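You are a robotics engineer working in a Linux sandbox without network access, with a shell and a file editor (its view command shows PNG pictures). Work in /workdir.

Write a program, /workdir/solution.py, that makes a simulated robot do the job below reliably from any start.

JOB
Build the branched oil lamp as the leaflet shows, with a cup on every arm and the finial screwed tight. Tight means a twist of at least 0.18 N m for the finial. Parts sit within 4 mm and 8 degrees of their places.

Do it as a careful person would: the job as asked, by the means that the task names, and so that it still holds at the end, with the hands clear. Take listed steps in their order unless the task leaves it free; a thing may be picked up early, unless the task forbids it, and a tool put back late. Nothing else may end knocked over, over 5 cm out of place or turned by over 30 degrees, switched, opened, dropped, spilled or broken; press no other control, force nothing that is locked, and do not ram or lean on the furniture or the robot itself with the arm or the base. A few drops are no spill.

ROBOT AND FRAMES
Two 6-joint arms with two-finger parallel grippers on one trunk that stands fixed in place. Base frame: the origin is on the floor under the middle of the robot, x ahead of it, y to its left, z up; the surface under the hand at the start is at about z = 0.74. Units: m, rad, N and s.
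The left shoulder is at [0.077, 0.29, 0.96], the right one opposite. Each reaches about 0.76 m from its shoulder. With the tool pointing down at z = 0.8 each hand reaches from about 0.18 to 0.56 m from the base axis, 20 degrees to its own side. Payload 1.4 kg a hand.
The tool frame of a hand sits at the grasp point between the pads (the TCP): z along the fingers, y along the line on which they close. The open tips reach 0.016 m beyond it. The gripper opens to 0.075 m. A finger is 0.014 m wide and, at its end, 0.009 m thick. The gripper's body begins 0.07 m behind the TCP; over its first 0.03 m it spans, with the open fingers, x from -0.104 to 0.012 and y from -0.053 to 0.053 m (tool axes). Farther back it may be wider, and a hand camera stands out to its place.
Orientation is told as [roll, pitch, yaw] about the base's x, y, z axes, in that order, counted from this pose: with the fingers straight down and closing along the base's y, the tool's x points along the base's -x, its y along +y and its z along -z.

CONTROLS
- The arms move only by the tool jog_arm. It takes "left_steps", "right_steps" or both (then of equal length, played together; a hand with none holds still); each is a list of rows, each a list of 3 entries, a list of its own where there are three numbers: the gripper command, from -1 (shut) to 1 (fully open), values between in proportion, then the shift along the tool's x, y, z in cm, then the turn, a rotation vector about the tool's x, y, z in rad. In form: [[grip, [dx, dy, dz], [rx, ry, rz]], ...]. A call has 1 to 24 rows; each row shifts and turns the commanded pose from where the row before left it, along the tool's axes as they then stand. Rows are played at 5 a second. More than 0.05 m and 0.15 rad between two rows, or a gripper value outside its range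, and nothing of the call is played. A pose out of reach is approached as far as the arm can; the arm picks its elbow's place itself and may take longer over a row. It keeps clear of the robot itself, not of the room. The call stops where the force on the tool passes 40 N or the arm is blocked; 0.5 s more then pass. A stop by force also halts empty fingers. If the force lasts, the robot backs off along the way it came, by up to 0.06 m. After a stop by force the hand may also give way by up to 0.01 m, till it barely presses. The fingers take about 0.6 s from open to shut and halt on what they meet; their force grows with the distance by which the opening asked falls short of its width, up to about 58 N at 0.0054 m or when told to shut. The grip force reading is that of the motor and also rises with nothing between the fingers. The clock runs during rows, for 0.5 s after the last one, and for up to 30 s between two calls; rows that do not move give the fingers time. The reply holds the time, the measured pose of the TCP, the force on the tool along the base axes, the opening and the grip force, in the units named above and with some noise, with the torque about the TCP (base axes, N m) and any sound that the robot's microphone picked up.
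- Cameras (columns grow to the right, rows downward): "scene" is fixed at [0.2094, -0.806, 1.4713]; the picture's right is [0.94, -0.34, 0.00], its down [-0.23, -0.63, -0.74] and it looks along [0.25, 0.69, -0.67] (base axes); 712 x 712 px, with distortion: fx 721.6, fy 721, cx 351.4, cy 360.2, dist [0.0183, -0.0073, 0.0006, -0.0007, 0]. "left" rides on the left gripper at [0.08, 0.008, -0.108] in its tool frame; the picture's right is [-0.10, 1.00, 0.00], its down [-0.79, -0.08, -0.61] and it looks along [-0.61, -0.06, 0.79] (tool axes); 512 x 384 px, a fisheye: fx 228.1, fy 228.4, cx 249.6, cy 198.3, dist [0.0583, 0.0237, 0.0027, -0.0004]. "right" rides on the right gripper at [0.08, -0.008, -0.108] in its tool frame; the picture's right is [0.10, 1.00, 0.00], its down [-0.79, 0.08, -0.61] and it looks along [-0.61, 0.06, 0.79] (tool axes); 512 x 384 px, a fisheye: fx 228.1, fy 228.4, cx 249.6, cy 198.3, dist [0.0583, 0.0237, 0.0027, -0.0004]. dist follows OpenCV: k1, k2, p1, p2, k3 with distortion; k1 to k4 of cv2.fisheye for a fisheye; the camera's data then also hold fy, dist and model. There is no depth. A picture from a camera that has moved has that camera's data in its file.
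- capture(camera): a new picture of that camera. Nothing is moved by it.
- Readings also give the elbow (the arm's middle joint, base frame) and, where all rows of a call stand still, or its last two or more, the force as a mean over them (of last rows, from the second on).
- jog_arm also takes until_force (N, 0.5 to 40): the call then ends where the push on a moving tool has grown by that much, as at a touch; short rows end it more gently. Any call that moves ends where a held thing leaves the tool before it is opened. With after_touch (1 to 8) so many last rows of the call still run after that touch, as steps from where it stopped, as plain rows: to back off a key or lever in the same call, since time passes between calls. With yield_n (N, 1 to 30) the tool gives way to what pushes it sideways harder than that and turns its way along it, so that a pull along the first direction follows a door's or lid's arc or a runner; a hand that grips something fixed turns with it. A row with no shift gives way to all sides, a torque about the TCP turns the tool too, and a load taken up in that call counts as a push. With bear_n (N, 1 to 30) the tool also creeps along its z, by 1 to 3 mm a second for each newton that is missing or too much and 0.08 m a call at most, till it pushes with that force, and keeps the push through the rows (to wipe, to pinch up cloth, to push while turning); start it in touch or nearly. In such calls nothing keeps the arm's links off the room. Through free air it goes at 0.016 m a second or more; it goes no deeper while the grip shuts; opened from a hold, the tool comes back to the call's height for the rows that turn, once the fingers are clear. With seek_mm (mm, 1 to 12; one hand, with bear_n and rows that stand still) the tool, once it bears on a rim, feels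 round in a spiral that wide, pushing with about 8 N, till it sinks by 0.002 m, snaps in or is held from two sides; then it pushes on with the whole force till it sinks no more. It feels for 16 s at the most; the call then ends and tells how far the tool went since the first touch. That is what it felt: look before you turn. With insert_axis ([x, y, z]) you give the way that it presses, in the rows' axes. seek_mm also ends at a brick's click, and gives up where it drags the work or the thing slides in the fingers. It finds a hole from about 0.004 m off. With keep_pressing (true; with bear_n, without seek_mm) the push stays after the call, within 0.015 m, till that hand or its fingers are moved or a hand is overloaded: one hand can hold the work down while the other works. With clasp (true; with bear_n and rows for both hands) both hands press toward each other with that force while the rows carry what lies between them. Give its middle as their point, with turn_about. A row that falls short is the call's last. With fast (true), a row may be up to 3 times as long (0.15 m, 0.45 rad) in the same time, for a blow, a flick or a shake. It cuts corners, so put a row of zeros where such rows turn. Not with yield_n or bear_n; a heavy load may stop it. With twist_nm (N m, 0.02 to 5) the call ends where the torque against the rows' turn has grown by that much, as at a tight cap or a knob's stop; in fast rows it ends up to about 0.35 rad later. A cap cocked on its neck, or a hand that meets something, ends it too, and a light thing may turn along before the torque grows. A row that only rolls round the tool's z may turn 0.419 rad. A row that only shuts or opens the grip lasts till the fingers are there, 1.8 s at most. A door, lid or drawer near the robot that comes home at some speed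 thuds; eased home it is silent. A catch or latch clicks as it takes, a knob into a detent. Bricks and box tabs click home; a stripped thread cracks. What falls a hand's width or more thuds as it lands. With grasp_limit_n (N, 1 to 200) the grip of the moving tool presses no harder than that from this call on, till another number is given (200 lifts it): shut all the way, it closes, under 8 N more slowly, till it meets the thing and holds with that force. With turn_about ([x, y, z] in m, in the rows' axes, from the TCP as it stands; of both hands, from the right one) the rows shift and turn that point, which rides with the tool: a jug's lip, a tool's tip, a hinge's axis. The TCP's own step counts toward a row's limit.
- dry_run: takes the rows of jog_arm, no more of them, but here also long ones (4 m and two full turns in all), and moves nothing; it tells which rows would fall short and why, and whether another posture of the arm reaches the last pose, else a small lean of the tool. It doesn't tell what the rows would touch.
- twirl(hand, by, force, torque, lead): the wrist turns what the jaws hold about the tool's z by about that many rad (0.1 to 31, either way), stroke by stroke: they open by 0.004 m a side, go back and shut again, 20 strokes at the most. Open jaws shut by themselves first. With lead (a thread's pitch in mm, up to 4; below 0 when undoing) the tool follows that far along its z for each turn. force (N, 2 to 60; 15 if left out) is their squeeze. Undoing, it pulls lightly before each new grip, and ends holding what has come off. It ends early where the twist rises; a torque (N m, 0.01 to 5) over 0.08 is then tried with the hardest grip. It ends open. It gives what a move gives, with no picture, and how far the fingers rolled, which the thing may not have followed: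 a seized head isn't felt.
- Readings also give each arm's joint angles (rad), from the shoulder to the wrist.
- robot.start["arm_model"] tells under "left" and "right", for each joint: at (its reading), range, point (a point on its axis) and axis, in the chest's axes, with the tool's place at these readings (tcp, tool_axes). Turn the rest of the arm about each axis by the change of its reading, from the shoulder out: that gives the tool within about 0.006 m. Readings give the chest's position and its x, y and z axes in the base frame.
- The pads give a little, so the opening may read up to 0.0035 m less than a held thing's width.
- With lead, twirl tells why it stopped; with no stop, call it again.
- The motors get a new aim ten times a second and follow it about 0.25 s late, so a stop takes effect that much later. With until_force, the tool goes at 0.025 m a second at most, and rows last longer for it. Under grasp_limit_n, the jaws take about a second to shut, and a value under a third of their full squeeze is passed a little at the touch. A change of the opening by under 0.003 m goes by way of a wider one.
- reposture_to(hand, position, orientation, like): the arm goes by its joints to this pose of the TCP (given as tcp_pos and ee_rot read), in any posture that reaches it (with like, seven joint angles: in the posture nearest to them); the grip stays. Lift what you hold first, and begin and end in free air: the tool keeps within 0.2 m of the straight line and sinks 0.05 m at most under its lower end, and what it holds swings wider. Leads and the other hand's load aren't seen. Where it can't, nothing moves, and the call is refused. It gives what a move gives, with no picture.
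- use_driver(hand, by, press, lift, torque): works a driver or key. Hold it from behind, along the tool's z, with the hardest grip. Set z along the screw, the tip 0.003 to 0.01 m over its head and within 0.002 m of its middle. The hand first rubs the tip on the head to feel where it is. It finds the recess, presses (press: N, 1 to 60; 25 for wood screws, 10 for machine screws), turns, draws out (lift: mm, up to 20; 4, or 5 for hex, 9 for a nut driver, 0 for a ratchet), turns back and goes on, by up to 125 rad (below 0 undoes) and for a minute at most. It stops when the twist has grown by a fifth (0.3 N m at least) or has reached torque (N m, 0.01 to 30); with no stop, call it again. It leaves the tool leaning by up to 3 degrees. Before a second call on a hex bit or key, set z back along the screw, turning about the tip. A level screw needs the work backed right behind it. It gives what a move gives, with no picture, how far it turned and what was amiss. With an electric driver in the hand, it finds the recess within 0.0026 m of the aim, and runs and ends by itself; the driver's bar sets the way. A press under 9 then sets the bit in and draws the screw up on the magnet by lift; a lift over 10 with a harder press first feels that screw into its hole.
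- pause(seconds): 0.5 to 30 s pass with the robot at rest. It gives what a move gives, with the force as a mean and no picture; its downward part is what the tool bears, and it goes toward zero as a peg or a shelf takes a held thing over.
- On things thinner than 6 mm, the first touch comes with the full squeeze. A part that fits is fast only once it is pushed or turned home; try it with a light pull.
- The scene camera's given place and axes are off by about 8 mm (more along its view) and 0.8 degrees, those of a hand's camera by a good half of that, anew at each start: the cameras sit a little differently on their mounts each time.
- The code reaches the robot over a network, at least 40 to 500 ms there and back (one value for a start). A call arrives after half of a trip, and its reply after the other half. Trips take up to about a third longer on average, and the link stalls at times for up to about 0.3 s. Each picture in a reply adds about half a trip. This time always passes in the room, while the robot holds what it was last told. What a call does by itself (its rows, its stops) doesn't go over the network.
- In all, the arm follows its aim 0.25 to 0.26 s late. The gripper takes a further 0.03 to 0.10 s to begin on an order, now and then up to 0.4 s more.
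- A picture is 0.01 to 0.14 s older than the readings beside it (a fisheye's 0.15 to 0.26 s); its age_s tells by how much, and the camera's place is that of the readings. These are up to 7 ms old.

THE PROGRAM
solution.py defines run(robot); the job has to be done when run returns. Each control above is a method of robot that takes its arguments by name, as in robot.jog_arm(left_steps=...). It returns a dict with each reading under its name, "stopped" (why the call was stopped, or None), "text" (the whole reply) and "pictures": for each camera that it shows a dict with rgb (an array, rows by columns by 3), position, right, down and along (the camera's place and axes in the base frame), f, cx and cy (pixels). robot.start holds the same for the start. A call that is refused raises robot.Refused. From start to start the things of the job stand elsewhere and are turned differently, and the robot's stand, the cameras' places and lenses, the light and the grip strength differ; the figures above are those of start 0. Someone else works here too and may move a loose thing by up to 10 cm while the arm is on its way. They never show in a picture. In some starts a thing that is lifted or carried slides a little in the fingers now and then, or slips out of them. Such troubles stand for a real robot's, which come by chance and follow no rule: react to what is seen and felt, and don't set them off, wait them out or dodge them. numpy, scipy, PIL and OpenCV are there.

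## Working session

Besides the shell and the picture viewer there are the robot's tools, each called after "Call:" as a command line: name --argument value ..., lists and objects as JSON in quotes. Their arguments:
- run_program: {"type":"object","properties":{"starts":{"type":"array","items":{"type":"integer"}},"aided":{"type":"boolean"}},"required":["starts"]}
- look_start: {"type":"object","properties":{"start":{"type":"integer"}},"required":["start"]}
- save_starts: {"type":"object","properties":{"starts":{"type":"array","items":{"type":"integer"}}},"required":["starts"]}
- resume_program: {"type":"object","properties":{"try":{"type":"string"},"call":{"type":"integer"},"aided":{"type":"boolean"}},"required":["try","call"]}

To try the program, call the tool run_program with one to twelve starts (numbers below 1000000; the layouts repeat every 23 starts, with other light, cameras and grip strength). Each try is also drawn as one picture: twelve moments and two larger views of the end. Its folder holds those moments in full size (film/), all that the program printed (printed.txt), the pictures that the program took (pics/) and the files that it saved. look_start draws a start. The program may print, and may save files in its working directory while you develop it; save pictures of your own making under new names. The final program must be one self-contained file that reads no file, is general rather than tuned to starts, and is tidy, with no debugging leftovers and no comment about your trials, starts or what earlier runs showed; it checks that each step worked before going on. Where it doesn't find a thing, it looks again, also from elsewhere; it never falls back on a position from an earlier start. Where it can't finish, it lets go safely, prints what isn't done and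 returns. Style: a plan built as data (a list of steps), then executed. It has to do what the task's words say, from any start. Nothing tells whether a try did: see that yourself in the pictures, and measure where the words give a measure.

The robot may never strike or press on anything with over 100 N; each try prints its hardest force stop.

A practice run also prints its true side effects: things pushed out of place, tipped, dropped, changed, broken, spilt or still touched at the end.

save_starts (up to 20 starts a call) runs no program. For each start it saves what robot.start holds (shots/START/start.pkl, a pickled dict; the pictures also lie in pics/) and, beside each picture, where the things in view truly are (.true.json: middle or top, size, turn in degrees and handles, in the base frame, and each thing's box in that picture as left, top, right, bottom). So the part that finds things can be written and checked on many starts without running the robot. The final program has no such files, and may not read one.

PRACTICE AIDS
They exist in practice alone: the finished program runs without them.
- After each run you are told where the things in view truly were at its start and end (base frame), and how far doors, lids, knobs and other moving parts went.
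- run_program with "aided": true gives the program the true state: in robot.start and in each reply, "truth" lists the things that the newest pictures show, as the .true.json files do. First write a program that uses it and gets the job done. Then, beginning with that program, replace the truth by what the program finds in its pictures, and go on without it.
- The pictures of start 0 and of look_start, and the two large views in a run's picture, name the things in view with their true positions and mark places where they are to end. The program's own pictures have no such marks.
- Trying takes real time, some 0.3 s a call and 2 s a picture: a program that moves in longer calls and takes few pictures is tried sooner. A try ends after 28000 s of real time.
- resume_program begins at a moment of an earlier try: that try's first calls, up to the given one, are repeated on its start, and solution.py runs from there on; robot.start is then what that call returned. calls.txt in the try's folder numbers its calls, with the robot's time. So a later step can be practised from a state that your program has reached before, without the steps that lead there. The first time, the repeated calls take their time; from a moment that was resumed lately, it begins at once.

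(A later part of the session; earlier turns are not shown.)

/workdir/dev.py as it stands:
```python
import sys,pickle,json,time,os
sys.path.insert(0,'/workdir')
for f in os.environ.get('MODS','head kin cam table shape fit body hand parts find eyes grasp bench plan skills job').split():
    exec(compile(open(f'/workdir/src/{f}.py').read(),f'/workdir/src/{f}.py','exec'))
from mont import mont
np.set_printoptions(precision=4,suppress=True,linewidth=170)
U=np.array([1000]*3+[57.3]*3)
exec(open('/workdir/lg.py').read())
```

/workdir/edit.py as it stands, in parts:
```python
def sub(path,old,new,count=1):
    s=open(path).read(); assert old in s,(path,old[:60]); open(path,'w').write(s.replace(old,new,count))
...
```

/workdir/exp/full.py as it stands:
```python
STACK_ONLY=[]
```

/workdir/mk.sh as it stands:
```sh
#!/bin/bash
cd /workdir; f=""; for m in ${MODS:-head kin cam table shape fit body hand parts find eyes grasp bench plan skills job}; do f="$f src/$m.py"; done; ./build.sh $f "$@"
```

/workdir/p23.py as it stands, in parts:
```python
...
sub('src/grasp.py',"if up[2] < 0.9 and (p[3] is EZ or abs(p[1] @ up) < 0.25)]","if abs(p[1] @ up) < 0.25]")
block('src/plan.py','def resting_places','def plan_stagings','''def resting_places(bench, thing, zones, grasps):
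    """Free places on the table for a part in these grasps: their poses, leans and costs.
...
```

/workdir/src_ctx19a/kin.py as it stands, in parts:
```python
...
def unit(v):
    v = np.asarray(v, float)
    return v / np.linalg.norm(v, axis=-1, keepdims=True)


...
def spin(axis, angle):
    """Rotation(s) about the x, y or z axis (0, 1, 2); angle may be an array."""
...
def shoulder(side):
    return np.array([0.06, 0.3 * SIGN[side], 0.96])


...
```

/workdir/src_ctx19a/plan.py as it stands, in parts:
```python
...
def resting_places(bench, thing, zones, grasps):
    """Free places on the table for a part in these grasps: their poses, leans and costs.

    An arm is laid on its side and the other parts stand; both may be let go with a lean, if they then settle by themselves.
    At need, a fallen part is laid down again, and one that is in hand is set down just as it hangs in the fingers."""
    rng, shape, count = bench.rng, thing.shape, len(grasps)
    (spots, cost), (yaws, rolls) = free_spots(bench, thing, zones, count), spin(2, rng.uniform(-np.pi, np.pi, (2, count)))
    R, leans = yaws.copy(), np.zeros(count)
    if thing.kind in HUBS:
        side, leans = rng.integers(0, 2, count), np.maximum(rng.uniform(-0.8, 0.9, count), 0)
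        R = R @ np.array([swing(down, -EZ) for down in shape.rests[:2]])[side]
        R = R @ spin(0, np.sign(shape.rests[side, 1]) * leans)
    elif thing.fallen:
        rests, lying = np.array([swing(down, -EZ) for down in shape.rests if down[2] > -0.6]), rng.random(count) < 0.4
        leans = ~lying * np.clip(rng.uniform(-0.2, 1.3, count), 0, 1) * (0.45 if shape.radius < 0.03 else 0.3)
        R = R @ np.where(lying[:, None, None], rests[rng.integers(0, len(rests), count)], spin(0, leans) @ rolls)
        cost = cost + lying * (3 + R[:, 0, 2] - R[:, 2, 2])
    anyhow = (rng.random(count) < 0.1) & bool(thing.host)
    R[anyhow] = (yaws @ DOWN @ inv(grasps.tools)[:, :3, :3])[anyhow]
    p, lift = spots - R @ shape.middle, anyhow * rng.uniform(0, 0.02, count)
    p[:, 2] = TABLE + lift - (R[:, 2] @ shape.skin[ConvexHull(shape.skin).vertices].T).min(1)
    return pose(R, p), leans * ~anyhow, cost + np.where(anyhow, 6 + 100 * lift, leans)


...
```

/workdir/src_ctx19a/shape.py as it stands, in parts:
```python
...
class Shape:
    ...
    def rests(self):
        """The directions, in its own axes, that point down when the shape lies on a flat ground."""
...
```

```bash
cd /workdir; export OMP_NUM_THREADS=1; python3 - <<'E'
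from edit import *
sub('src/plan.py','''        R = R @ spin(0, np.sign(shape.rests[side, 1]) * leans)
''','''        away = (R[:, :2, 2] * unit((spots - shoulder('left'))[:, :2])).sum(1)
        R, cost = R @ spin(0, np.sign(shape.rests[side, 1]) * leans), cost + 1.5 * np.maximum(away + 0.2, 0)
''')
sub('src/plan.py','''    An arm is laid on its side and the other parts stand; both may be let go with a lean, if they then settle by themselves.
''','''    An arm is laid on its side, best with its top toward the left shoulder: then that hand can pass it on by its peg.
    The other parts stand. Both may be let go with a lean, if they then settle by themselves.
''')
E
(timeout 330 ./mockall.sh 27 23 24 25 28 29); cat v/mock.txt
```

```text
23 all calls 650 rows 7249 pics 315 cpu 123 {'pick': 27, 'put_down': 8, 'slide': 1, 'tight': 11, 'hand_over': 6}
27 all calls 629 rows 7099 pics 309 cpu 157 {'pick': 26, 'tight': 9, 'put_down': 7, 'slide': 1, 'hand_over': 6}
24 all calls 605 rows 6797 pics 299 cpu 123 {'pick': 25, 'tight': 15, 'put_down': 6, 'slide': 1, 'hand_over': 5}
25 all calls 632 rows 7054 pics 297 cpu 134 {'slide': 2, 'pick': 23, 'tight': 15, 'hand_over': 6, 'put_down': 4, 'noview': 1}
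```

```bash
cd /workdir; pkill -f mock.py; for n in 23 24 25 27; do echo "== $n"; grep -a "^[0-9]* mount.*arm\|put_down left\| pick .* arm" runs/mock/$n.txt | grep -av WARN | sed 's/cpu.*//' | cut -d' ' -f2- | tr -s ' ' | tr '\n' ';' | cut -c1-900; echo; done
```

```text
== 23
 put_down left ;mount long arm 1 of 4; pick left long arm[0.34 0.09] ;mount long arm 2 of 4; pick left long arm[0.53 0.16] ; put_down left ; pick left long arm[0.44 0.08] ;mount long arm 3 of 4; pick left long arm[0.67 0.21] ;mount long arm 4 of 4; pick left long arm[0.68 0.34] ; put_down left ; pick left long arm[0.45 0.1 ] ; put_down left ; pick right long arm[0.46 0.1 ] ; pick left long arm[0.36 0.08] ;mount short arm 1 of 2; pick left short arm[0.36 0.19] ; put_down left ; pick left short arm[0.4 0.11] ;mount short arm 2 of 2; pick left short arm[0.54 0.38] ; put_down left ; pick left short arm[0.43 0.18] ;

== 24
 pick left long arm[0.44 0.03] ; put_down left ;mount long arm 1 of 4; pick left long arm[0.62 0.02] ;mount long arm 2 of 4; pick left long arm[0.41 0.23] ;mount long arm 3 of 4; pick left long arm[0.31 0.38] ;mount long arm 4 of 4; pick left long arm[0.44 0.42] ;mount short arm 1 of 2; pick left short arm[0.45 0.21] ; put_down left ; pick left short arm[0.39 0.4 ] ; put_down left ; pick left short arm[0.39 0.41] ;mount short arm 2 of 2; pick left short arm[0.61 0.31] ; put_down left ; pick left short arm[0.45 0.38] ;

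== 25
mount long arm 1 of 4; pick left long arm[0.29 0.07] ;mount long arm 2 of 4; pick left long arm[0.58 0.2 ] ;mount long arm 3 of 4; pick left long arm[0.31 0.42] ;mount long arm 4 of 4; pick left long arm[0.21 0.22] ; put_down left ; pick left long arm[0.3 0.45] ;mount short arm 1 of 2; pick left short arm[0.52 0.06] ; put_down left ; pick left short arm[0.31 0.47] ;mount short arm 2 of 2; pick left short arm[0.6 0.05] ; put_down left ; pick left short arm[0.42 0.13] ;

== 27
mount long arm 1 of 4; pick left long arm[0.6 0.28] ;mount long arm 2 of 4; pick left long arm[0.39 0.41] ; put_down left ; pick left long arm[0.38 0.57] ;mount long arm 3 of 4; pick left long arm[0.43 0.41] ; put_down left ; pick left long arm[0.38 0.57] ;mount long arm 4 of 4; pick left long arm[0.47 0.41] ; put_down left ; pick left long arm[0.39 0.57] ;mount short arm 1 of 2; pick left short arm[0.32 0.22] ; put_down left ; pick left short arm[0.42 0.24] ;mount short arm 2 of 2; pick left short arm[0.38 0.55] ;
```

```bash
cd /workdir && cp -r src src_ctx19b && ./mk.sh exp/dbg.py exp/full.py exp/e11.py && wc -l solution.py && python3 -c "import ast;ast.parse(open('solution.py').read())" && cat final.sh && free -m && df -h /workdir
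```

```text
3273 solution.py
#!/bin/bash
cd /workdir; f=""; for m in head kin cam table shape fit body hand parts find eyes grasp bench plan skills job; do f="$f src/$m.py"; done
cat $f | grep -v "^ *log(" > ${1:-solution.py}; python3 -c "import ast;ast.parse(open('${1:-solution.py}').read())"
               total        used        free      shared  buff/cache   available
Mem:            3987         460        2565          13        1257        3526
Swap:              0           0           0
Filesystem      Size  Used Avail Use% Mounted on
/dev/vda        252G   18G   64G  23% /
```

```bash
cd /workdir && ./final.sh /tmp/final.py && wc /tmp/final.py && awk 'length>125{print FILENAME": "FNR": "length}' /tmp/final.py; grep -n "log\b\|pickle\|open(\|truth\|debug\|trial\|start [0-9]" /tmp/final.py | head -30; python3 -m pyflakes /tmp/final.py 2>&1 | head; sed -n 1,420p /tmp/final.py
```

```text
  3109  19811 158765 /tmp/final.py
/tmp/final.py: 1418: 126
/tmp/final.py: 1535: 126
270:        light = np.log((cv2.GaussianBlur(rgb, (0, 0), blur) if blur else rgb) + 4)
331:        shade = cv2.GaussianBlur(np.log(view.rgb[..., 1:].sum(-1, dtype=np.float32) + 8), (0, 0), 0.6)
1668:        cost = np.log(span / distance) - liking(toward) + 0.5 * np.linalg.norm((q - hand.q) * hand.LEVER, axis=1)
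python3.13: No module named pyflakes
from contextlib import contextmanager, suppress
from functools import cached_property

import numpy as np
import cv2
from numpy.lib.stride_tricks import sliding_window_view
from scipy import fft, ndimage, sparse
from scipy.optimize import least_squares
from scipy.sparse.csgraph import dijkstra
from scipy.sparse.linalg import spsolve
from scipy.spatial import ConvexHull, cKDTree
from scipy.spatial.transform import Rotation


# ---------------------------------------------------------------- poses

EX, EY, EZ = np.eye(3)
DOWN = np.diag([-1.0, 1.0, -1.0])        # tool axes with the fingers straight down
TABLE = 0.74


def unit(v):
    v = np.asarray(v, float)
    return v / np.linalg.norm(v, axis=-1, keepdims=True)


def wrap(a):
    return (a + np.pi) % (2 * np.pi) - np.pi


def rot(v):
    """Rotation matrix of a rotation vector."""
    return cv2.Rodrigues(np.asarray(v, float).reshape(3, 1))[0]


def rotvec(R):
    return Rotation.from_matrix(R).as_rotvec()


def spin(axis, angle):
    """Rotation(s) about the x, y or z axis (0, 1, 2); angle may be an array."""
    angle = np.asarray(angle, float)
    c, s = np.cos(angle), np.sin(angle)
    R = np.zeros(angle.shape + (3, 3))
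    i, j = (axis + 1) % 3, (axis + 2) % 3
    R[..., axis, axis] = 1
    R[..., i, i] = R[..., j, j] = c
    R[..., j, i], R[..., i, j] = s, -s
    return R


def swing(a, b):
    """The least rotation that takes the direction a to b."""
    axis = np.cross(a, b)
    if np.linalg.norm(axis) < 1e-6:
        axis = np.cross(a, np.eye(3)[np.abs(a).argmin()])
    return rot(unit(axis) * np.arccos(np.clip(unit(a) @ unit(b), -1, 1)))


def pose(R=None, p=(0, 0, 0)):
    R = np.eye(3) if R is None else np.asarray(R, float)
    p = np.asarray(p, float)
    T = np.zeros(np.broadcast_shapes(R.shape[:-2], p.shape[:-1]) + (4, 4))
    T[..., :3, :3], T[..., :3, 3], T[..., 3, 3] = R, p, 1
    return T


def shift(x=0.0, y=0.0, z=0.0):
    return pose(p=(x, y, z))


def inv(T):
    Rt = np.swapaxes(T[..., :3, :3], -1, -2)
    return pose(Rt, -(Rt @ T[..., :3, 3:])[..., 0])


def apply(T, points):
    return np.asarray(points, float) @ np.swapaxes(T[..., :3, :3], -1, -2) + (
        T[:3, 3] if T.ndim == 2 else T[..., None, :3, 3])


def moved(T, d):
    """The pose T shifted by d along the base axes."""
    T = T.copy()
    T[..., :3, 3] += d
    return T


def twist(x):
    """Pose from six numbers: a shift and a rotation vector."""
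    return pose(rot(x[3:6]), x[:3])


def untwist(T):
    return np.r_[T[:3, 3], rotvec(T[:3, :3])]


def gap(A, B):
    """Distance and angle between two poses."""
    d = untwist(inv(A) @ B)
    return np.linalg.norm(d[:3]), np.linalg.norm(d[3:])


def between(A, B, s):
    return A @ twist(s * untwist(inv(A) @ B))


# ---------------------------------------------------------------- kinematics

SIDES = ('left', 'right')
SIGN = {'left': 1.0, 'right': -1.0}
Q_LOW = np.array([-2.583, -1.535, 0.035, -1.535, 0.035, -2.059])
Q_HIGH = np.array([3.019, 2.059, 3.054, 1.535, 3.106, 2.059])
UPPER_ARM, FOREARM, WRIST_DROP = 0.264, np.array([0.245, 0.0, 0.06]), 0.074
WRIST_IN_TOOL = np.array([-0.044, 0.0, -0.1663])


def shoulder(side):
    return np.array([0.06, 0.3 * SIGN[side], 0.96])


def link_frames(side, q):
    """Poses of the six links (the last one is the tool) for joint angles q (..., 6)."""
    q, s = np.asarray(q, float), SIGN[side]
    f1 = pose(spin(2, -s * q[..., 0]), shoulder(side))
    f2 = f1 @ pose(spin(1, q[..., 1]), (0.02, 0, 0))
    f3 = f2 @ pose(spin(1, q[..., 2] - np.pi / 2), (0, 0, UPPER_ARM))
    f4 = f3 @ pose(spin(1, q[..., 3] - np.pi / 2), FOREARM)
    f5 = f4 @ pose(spin(0, s * (q[..., 4] - np.pi / 2)), (0, 0, -WRIST_DROP))
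    f6 = f5 @ pose(spin(2, s * q[..., 5]) @ DOWN) @ pose(p=-WRIST_IN_TOOL)
    return f1, f2, f3, f4, f5, f6


def forward(side, q):
    return link_frames(side, q)[5]


def inverse(side, T):
    """Joint angles for tool poses T (..., 4, 4), and how far (rad) they keep from the joints' ends."""
    s, R = SIGN[side], T[..., :3, :3]
    w = T[..., :3, 3] + R @ WRIST_IN_TOOL - shoulder(side)
    azimuth = np.arctan2(w[..., 1], w[..., 0])
    M = spin(2, -azimuth) @ R @ DOWN
    pitch = np.arctan2(M[..., 0, 2], M[..., 2, 2])
    sway = -np.arcsin(np.clip(M[..., 1, 2], -1, 1))
    roll = np.arctan2(M[..., 1, 0], M[..., 1, 1])
    u = np.hypot(w[..., 0], w[..., 1]) - 0.02 + WRIST_DROP * np.sin(pitch)
    v = w[..., 2] + WRIST_DROP * np.cos(pitch)
    a, b = UPPER_ARM, np.linalg.norm(FOREARM)
    cosine = (u * u + v * v - a * a - b * b) / (2 * a * b)
    bend = np.arccos(np.clip(cosine, -1, 1))
    lean = np.arctan2(u, v) - np.arctan2(b * np.sin(bend), a + b * np.cos(bend))
    elbow = bend + np.arctan2(FOREARM[2], FOREARM[0])
    q = np.stack([-s * azimuth, lean, elbow, wrap(pitch - lean - elbow + np.pi),
                  np.pi / 2 + s * sway, s * roll], -1)
    room = np.minimum(q - Q_LOW, Q_HIGH - q).min(-1)
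    room = np.minimum(room, np.where(cosine < 1, bend - 0.3, -0.3 - (cosine - 1)))
    return q, room


# ---------------------------------------------------------------- cameras

class Lens:
    """Projection between a fisheye camera's coordinates and its pixels."""

    def __init__(self, picture):
        self.f = np.array([picture['f'], picture['fy']], float)
        self.c = np.array([picture['cx'], picture['cy']], float)
        self.k = np.array(picture['dist'], float)
        self.height, self.width = picture['rgb'].shape[:2]

    def project(self, X):
        x, y, z, k = X[..., 0], X[..., 1], X[..., 2], self.k
        r = np.sqrt(x * x + y * y) + 1e-12
        t = np.minimum(np.arctan2(r, z), 1.6)
        t2 = t * t
        s = t * (1 + t2 * (k[0] + t2 * (k[1] + t2 * (k[2] + t2 * k[3])))) / r
        return np.stack([x * s * self.f[0] + self.c[0], y * s * self.f[1] + self.c[1]], -1)

    def rays(self, uv):
        d, k = (np.asarray(uv, float) - self.c) / self.f, self.k
        r = np.linalg.norm(d, axis=-1) + 1e-12
        t = r.copy()
        for _ in range(8):
            t2 = t * t
            t -= (t * (1 + t2 * (k[0] + t2 * (k[1] + t2 * (k[2] + t2 * k[3])))) - r) / (
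                1 + t2 * (3 * k[0] + t2 * (5 * k[1] + t2 * (7 * k[2] + t2 * 9 * k[3]))))
        return np.concatenate([d * (np.sin(t) / r)[..., None], np.cos(t)[..., None]], -1)

    @cached_property
    def grid(self):
        """The ray of every pixel."""
        return self.rays(np.stack(np.meshgrid(np.arange(self.width), np.arange(self.height)), -1))


def pixel_rates(lens, X):
    """How the pixels of camera-frame points X move as the points do: (N, 2, 3)."""
    base = lens.project(X)
    return base, np.stack([(lens.project(X + 1e-6 * e) - base) * 1e6 for e in np.eye(3)], -1)


def point_rates(X):
    """How points X move under a small twist of their frame: (N, 3, 6)."""
    J = np.zeros((len(X), 3, 6))
    J[:, :, :3] = np.eye(3)
    J[:, :, 3:] = np.cross(np.eye(3)[None], X[:, None, :]).transpose(0, 2, 1)
    return J


def spread(millimetres, degrees, at=np.eye(4)):
    """Information matrix of a pose that is known to so many mm and degrees, in the frame in which it is given."""
    sigma = np.r_[np.broadcast_to(millimetres, 3) * 1e-3, np.radians(np.broadcast_to(degrees, 3))]
    root = np.kron(np.eye(2), at[:3, :3])
    root[:3, 3:] = np.cross(at[:3, 3], at[:3, :3].T).T
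    return root.T @ (root / sigma[:, None] ** 2)


def loosened(information, millimetres, degrees):
    return np.linalg.inv(np.linalg.inv(information) + np.linalg.inv(spread(millimetres, degrees)))


class Guess:
    """An uncertain pose."""

    def __init__(self, at, information):
        self.at, self.information = at, information


class View:
    """A picture with its camera's pose and what its colours show."""

    def __init__(self, picture, lens, camera, side):
        self.lens, self.at, self.side = lens, camera, side
        self.information, self.roam = spread(15, 3), 12         # how far (pixels) a whole shape may lie off its guess
        self.rgb = np.asarray(picture['rgb'])
        self.hidden = np.zeros(self.rgb.shape[:2], bool)
        self.tint = None
        self.marks = None

    @cached_property
    def clear(self):
        """One where the picture shows the room, away from its border and the gripper."""
        lit = cv2.morphologyEx((self.rgb.max(-1) > 12).astype(np.uint8), cv2.MORPH_CLOSE, np.ones((9, 9), np.uint8))
        return cv2.erode(lit * ~self.hidden, np.ones((5, 5), np.uint8), borderValue=0).astype(np.float32)

    @cached_property
    def shades(self):
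        """Red, green and blue from zero to one, and how much like brass each pixel is."""
        rgb = cv2.GaussianBlur(self.rgb.astype(np.float32), (0, 0), 0.5) / 255
        return np.dstack([rgb, self.brass])

    @cached_property
    def brass(self):
        return np.clip(self.ratios(0.5)[1] / 0.7, 0, 1)

    @cached_property
    def evidence(self):
        """From one where the picture shows brass to minus one where it shows something else; zero where it is blind."""
        yellow, green = self.ratios(0.5)[1], self.rgb[..., 1].copy()
        ground = cv2.morphologyEx(cv2.medianBlur(yellow, 5), cv2.MORPH_CLOSE, np.ones((9, 9)))
        ground = np.clip(cv2.morphologyEx(ground, cv2.MORPH_OPEN, np.ones((25, 25))), 0, 0.34)
        brass = np.clip((yellow - ground * np.clip((215.0 - green) / 30, 0, 1) - 0.1) / 0.25, 0, 1)
        glare = np.clip((green / (cv2.medianBlur(green, 31) + 1.0) - 1.2) / 0.2, 0, 1) * (yellow > -0.1)
        glare = np.maximum(glare, self.rgb[..., 0] > 252) * cv2.dilate(brass, np.ones((7, 7)))
        return ((2 * np.maximum(brass, 0.8 * glare) - 1) * self.clear).astype(np.float32)

    def ratios(self, blur=0.0):
        """Log of red over green and of green over blue, counted from the table's colour."""
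        rgb = self.rgb.astype(np.float32)
        light = np.log((cv2.GaussianBlur(rgb, (0, 0), blur) if blur else rgb) + 4)
        red, yellow = light[..., 0] - light[..., 1], light[..., 1] - light[..., 2]
        if self.tint is None:
            reddish = (red > 0.35) & (yellow < 0.3) & (rgb[..., 0] > 50)
            enough = reddish.sum() > 2000
            self.tint = (np.median(red[reddish]), np.median(yellow[reddish])) if enough else (0.5, 0.13)
        return red - self.tint[0], yellow - self.tint[1]

    def table(self):
        red, yellow = self.ratios(0.8)
        return (np.abs(red) < 0.15) & (np.abs(yellow) < 0.09) & (self.rgb[..., 0] > 45) & ~self.hidden

    def pixels(self, points):
        return self.lens.project(apply(inv(self.at), points))

    def sample(self, image, points, outside=0):
        """The image's values where the points lie in the picture."""
        uv = self.pixels(points).reshape(-1, 2)
        return sample(image, uv, outside).reshape(np.shape(points)[:-1] + image.shape[2:])


def sample(image, uv, outside=0):
    """Bilinear samples of an image at any number of pixels (N, 2)."""
    n = len(uv)
    padded = np.zeros((-(-max(n, 1) // 1024) * 1024, 2), np.float32)
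    padded[:n] = uv
    out = cv2.remap(image, padded.reshape(-1, 1024, 2), None, cv2.INTER_LINEAR,
                    borderMode=cv2.BORDER_CONSTANT, borderValue=outside)
    return out.reshape((-1,) + image.shape[2:])[:n]


# ---------------------------------------------------------------- the table's mottling as a map

class TableMap:
    """A mosaic of the table top, by which a picture tells where its camera truly is."""
    CORNER, CELL, SHAPE, TILE = np.array([0.12, -0.88]), 0.001, (720, 1600), 8

    def __init__(self, views):
        self.total, self.weight, self.texture = np.zeros((3,) + self.SHAPE, np.float32)
        for view in views:
            self.add(view)

    def points(self, cells):
        cells = np.asarray(cells, float)
        return np.concatenate([self.CORNER + cells * self.CELL, np.full(cells.shape[:-1] + (1,), TABLE)], -1)

    def flatten(self, view, camera):
        """The picture laid on the table: the window it covers, its texture, and the worth of each cell."""
        t = self.TILE
        rows, cols = np.meshgrid(*(np.arange(n // t) * t + (t - 1) / 2 for n in self.SHAPE), indexing='ij')
        X = apply(inv(camera), self.points(np.stack([rows, cols], -1)))
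        uv = view.lens.project(X).astype(np.float32)
        grain = (X * X).sum(-1) / max(camera[2, 3] - TABLE, 0.01) / view.lens.f[0]
        bare = cv2.erode(view.table().astype(np.uint8), np.ones((5, 5), np.uint8))
        i, j = np.nonzero(cv2.remap(bare, uv, None, cv2.INTER_NEAREST) * (grain < 0.0035))
        if len(i) < 20:
            return None
        box = np.s_[max(i.min() - 2, 0):i.max() + 3, max(j.min() - 2, 0):j.max() + 3]
        window = tuple(slice(b.start * t, b.start * t + n * t) for b, n in zip(box, grain[box].shape))
        uv = cv2.resize(uv[box], None, fx=t, fy=t, interpolation=cv2.INTER_LINEAR)
        grain = cv2.resize(grain[box].astype(np.float32), None, fx=t, fy=t)
        shade = cv2.GaussianBlur(np.log(view.rgb[..., 1:].sum(-1, dtype=np.float32) + 8), (0, 0), 0.6)
        shade = cv2.remap(shade, uv, None, cv2.INTER_LINEAR)
        seen = cv2.remap(bare, uv, None, cv2.INTER_NEAREST) * (grain < 0.0035).astype(np.uint8)
        seen = cv2.erode(seen, np.ones((5, 5), np.uint8)).astype(np.float32)
        fine, coarse = (cv2.GaussianBlur(shade * seen, (0, 0), s) / (cv2.GaussianBlur(seen, (0, 0), s) + 1e-4)
                        for s in (1.3, 5.0))
        return window, np.clip(fine - coarse, -0.08, 0.08) * seen, seen / (grain * 1000 + 1) ** 4

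    def add(self, view):
        flat = self.flatten(view, view.at)
        if flat:
            window, texture, worth = flat
            self.total[window] += texture * worth
            self.weight[window] += worth
            self.texture[window] = self.total[window] / (self.weight[window] + 1e-9)

    def match(self, view, camera, half, reach, step, likeness=0.5, most=260):
        """Patches of the mosaic found again in the picture: their cells and their pixels."""
        flat = self.flatten(view, camera)
        if not flat:
            return np.zeros((0, 2), int), np.zeros((0, 2))
        window, texture, worth = flat
        known, corner, rim = self.texture[window], np.array([w.start for w in window]), half + reach
        shared = cv2.blur(((worth > 0) & (self.weight[window] > 0)).astype(np.float32), (2 * half + 1,) * 2)
        first = -corner % step
        cells = np.argwhere(shared[first[0]::step, first[1]::step] > 0.55) * step + first
        cells = cells[::1 + len(cells) // most]
        if not len(cells):
            return cells, np.zeros((0, 2))
        side, span = 2 * half + 1, 2 * reach + 1
        size, n = (fft.next_fast_len(2 * rim + 1, True),) * 2, np.arange(len(cells))
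        energy = cv2.boxFilter(texture * texture, -1, (side, side), normalize=False, borderType=cv2.BORDER_CONSTANT)
        patch, area, energy = (sliding_window_view(np.pad(image, r), (2 * r + 1,) * 2)[cells[:, 0], cells[:, 1]]
                               for image, r in ((known, half), (texture, rim), (energy, reach)))
        c = fft.irfft2(fft.rfft2(area, size) * np.conj(fft.rfft2(patch, size)), size)[:, :span, :span]
        c /= np.sqrt(np.maximum(energy, 1e-3) * (patch * patch).sum((1, 2), keepdims=True) + 1e-9)
        peak = np.stack(np.unravel_index(c.reshape(len(c), -1).argmax(1), (span, span)), -1)
        a, b = np.clip(peak, 1, span - 2).T
        top = c[n, a, b]
        fraction = [(lo - hi) / (2 * (lo + hi) - 4 * top - 1e-9)
                    for lo, hi in ((c[n, a - 1, b], c[n, a + 1, b]), (c[n, a, b - 1], c[n, a, b + 1]))]
        good = (top > likeness) & (peak[:, 0] == a) & (peak[:, 1] == b)
        found = self.points((cells + corner + peak - reach + np.transpose(fraction))[good])
        return cells[good] + corner, view.lens.project(apply(inv(camera), found))

    def locate(self, view, wide=False, least=10):
        """Corrects the view's camera pose by the mosaic; tells whether that worked, with at least so many patches."""
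        stages = ((24, 48, 32, 6.0), (20, 12, 24, 1.5)) if wide else ((18, 9, 20, 1.5),)
        camera = view.at
        for half, reach, step, slack in stages + ((14, 3, 16, 0.4),):
            cells, uv = self.match(view, camera, half, reach, step)
            if len(cells) < least:
                return False
            for scale in (4 * slack, 2 * slack, slack, slack, slack):
                X = apply(inv(camera), self.points(cells))
                at, rates = pixel_rates(view.lens, X)
                J, miss = -rates @ point_rates(X), at - uv
                weight = 1 / (1 + (miss ** 2).sum(1) / scale ** 2) ** 2 / 0.5 ** 2
                H = np.einsum('n,nia,nib->ab', weight, J, J) + view.information
                pull = np.einsum('n,nia,ni->a', weight, J, miss) + view.information @ untwist(inv(view.at) @ camera)
                camera = camera @ twist(-np.linalg.solve(H, pull))
        good = np.linalg.norm(miss, axis=1) < 0.8
        if good.sum() < max(least, 0.4 * len(good)):
            return False
        view.at, view.information, view.marks = camera, loosened(H, 0.15, 0.03), (cells[good], uv[good])
        return True

    def adjust(self, views):
        """Bundle adjustment of the views' cameras and of the table's patches that they share."""
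        matches = [self.match(v, v.at, 14, 4, 24, likeness=0.6, most=10000) for v in views]
        owner = np.concatenate([np.full(len(cells), k) for k, (cells, _) in enumerate(matches)])
        uv = np.vstack([m[1] for m in matches])
        cells, patch = np.unique(np.vstack([m[0] for m in matches]), axis=0, return_inverse=True)
        patch, points, n = patch.ravel(), self.points(cells), len(views)
        cameras = np.array([v.at for v in views])
        columns = np.c_[owner[:, None] * 6 + np.arange(6), 6 * n + patch[:, None] * 2 + np.arange(2)]
        for scale in (1.0, 1.0, 0.5, 0.3, 0.3, 0.3):
            back = inv(cameras)[owner]
            X = np.einsum('nij,nj->ni', back[:, :3, :3], points[patch]) + back[:, :3, 3]
            at, rates = pixel_rates(views[0].lens, X)
            weight = 1 / np.sqrt(1 + ((at - uv) ** 2).sum(1) / scale ** 2)
            J = np.concatenate([-rates @ point_rates(X), (rates @ back[:, :3, :3])[..., :2]], -1)
            J = sparse.csr_matrix(((J * weight[:, None, None]).ravel(),
                                   (np.repeat(np.arange(2 * len(X)), 8), np.repeat(columns, 2, 0).ravel())),
                                  shape=(2 * len(X), 6 * n + 2 * len(points)))
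            step = -spsolve((J.T @ J + 30 * sparse.eye(J.shape[1])).tocsc(), J.T @ ((at - uv) * weight[:, None]).ravel())
            cameras = cameras @ np.array([twist(x) for x in step[:6 * n].reshape(n, 6)])
            points[:, :2] += step[6 * n:].reshape(-1, 2)
        for view, camera in zip(views, cameras):
            view.at = camera
```

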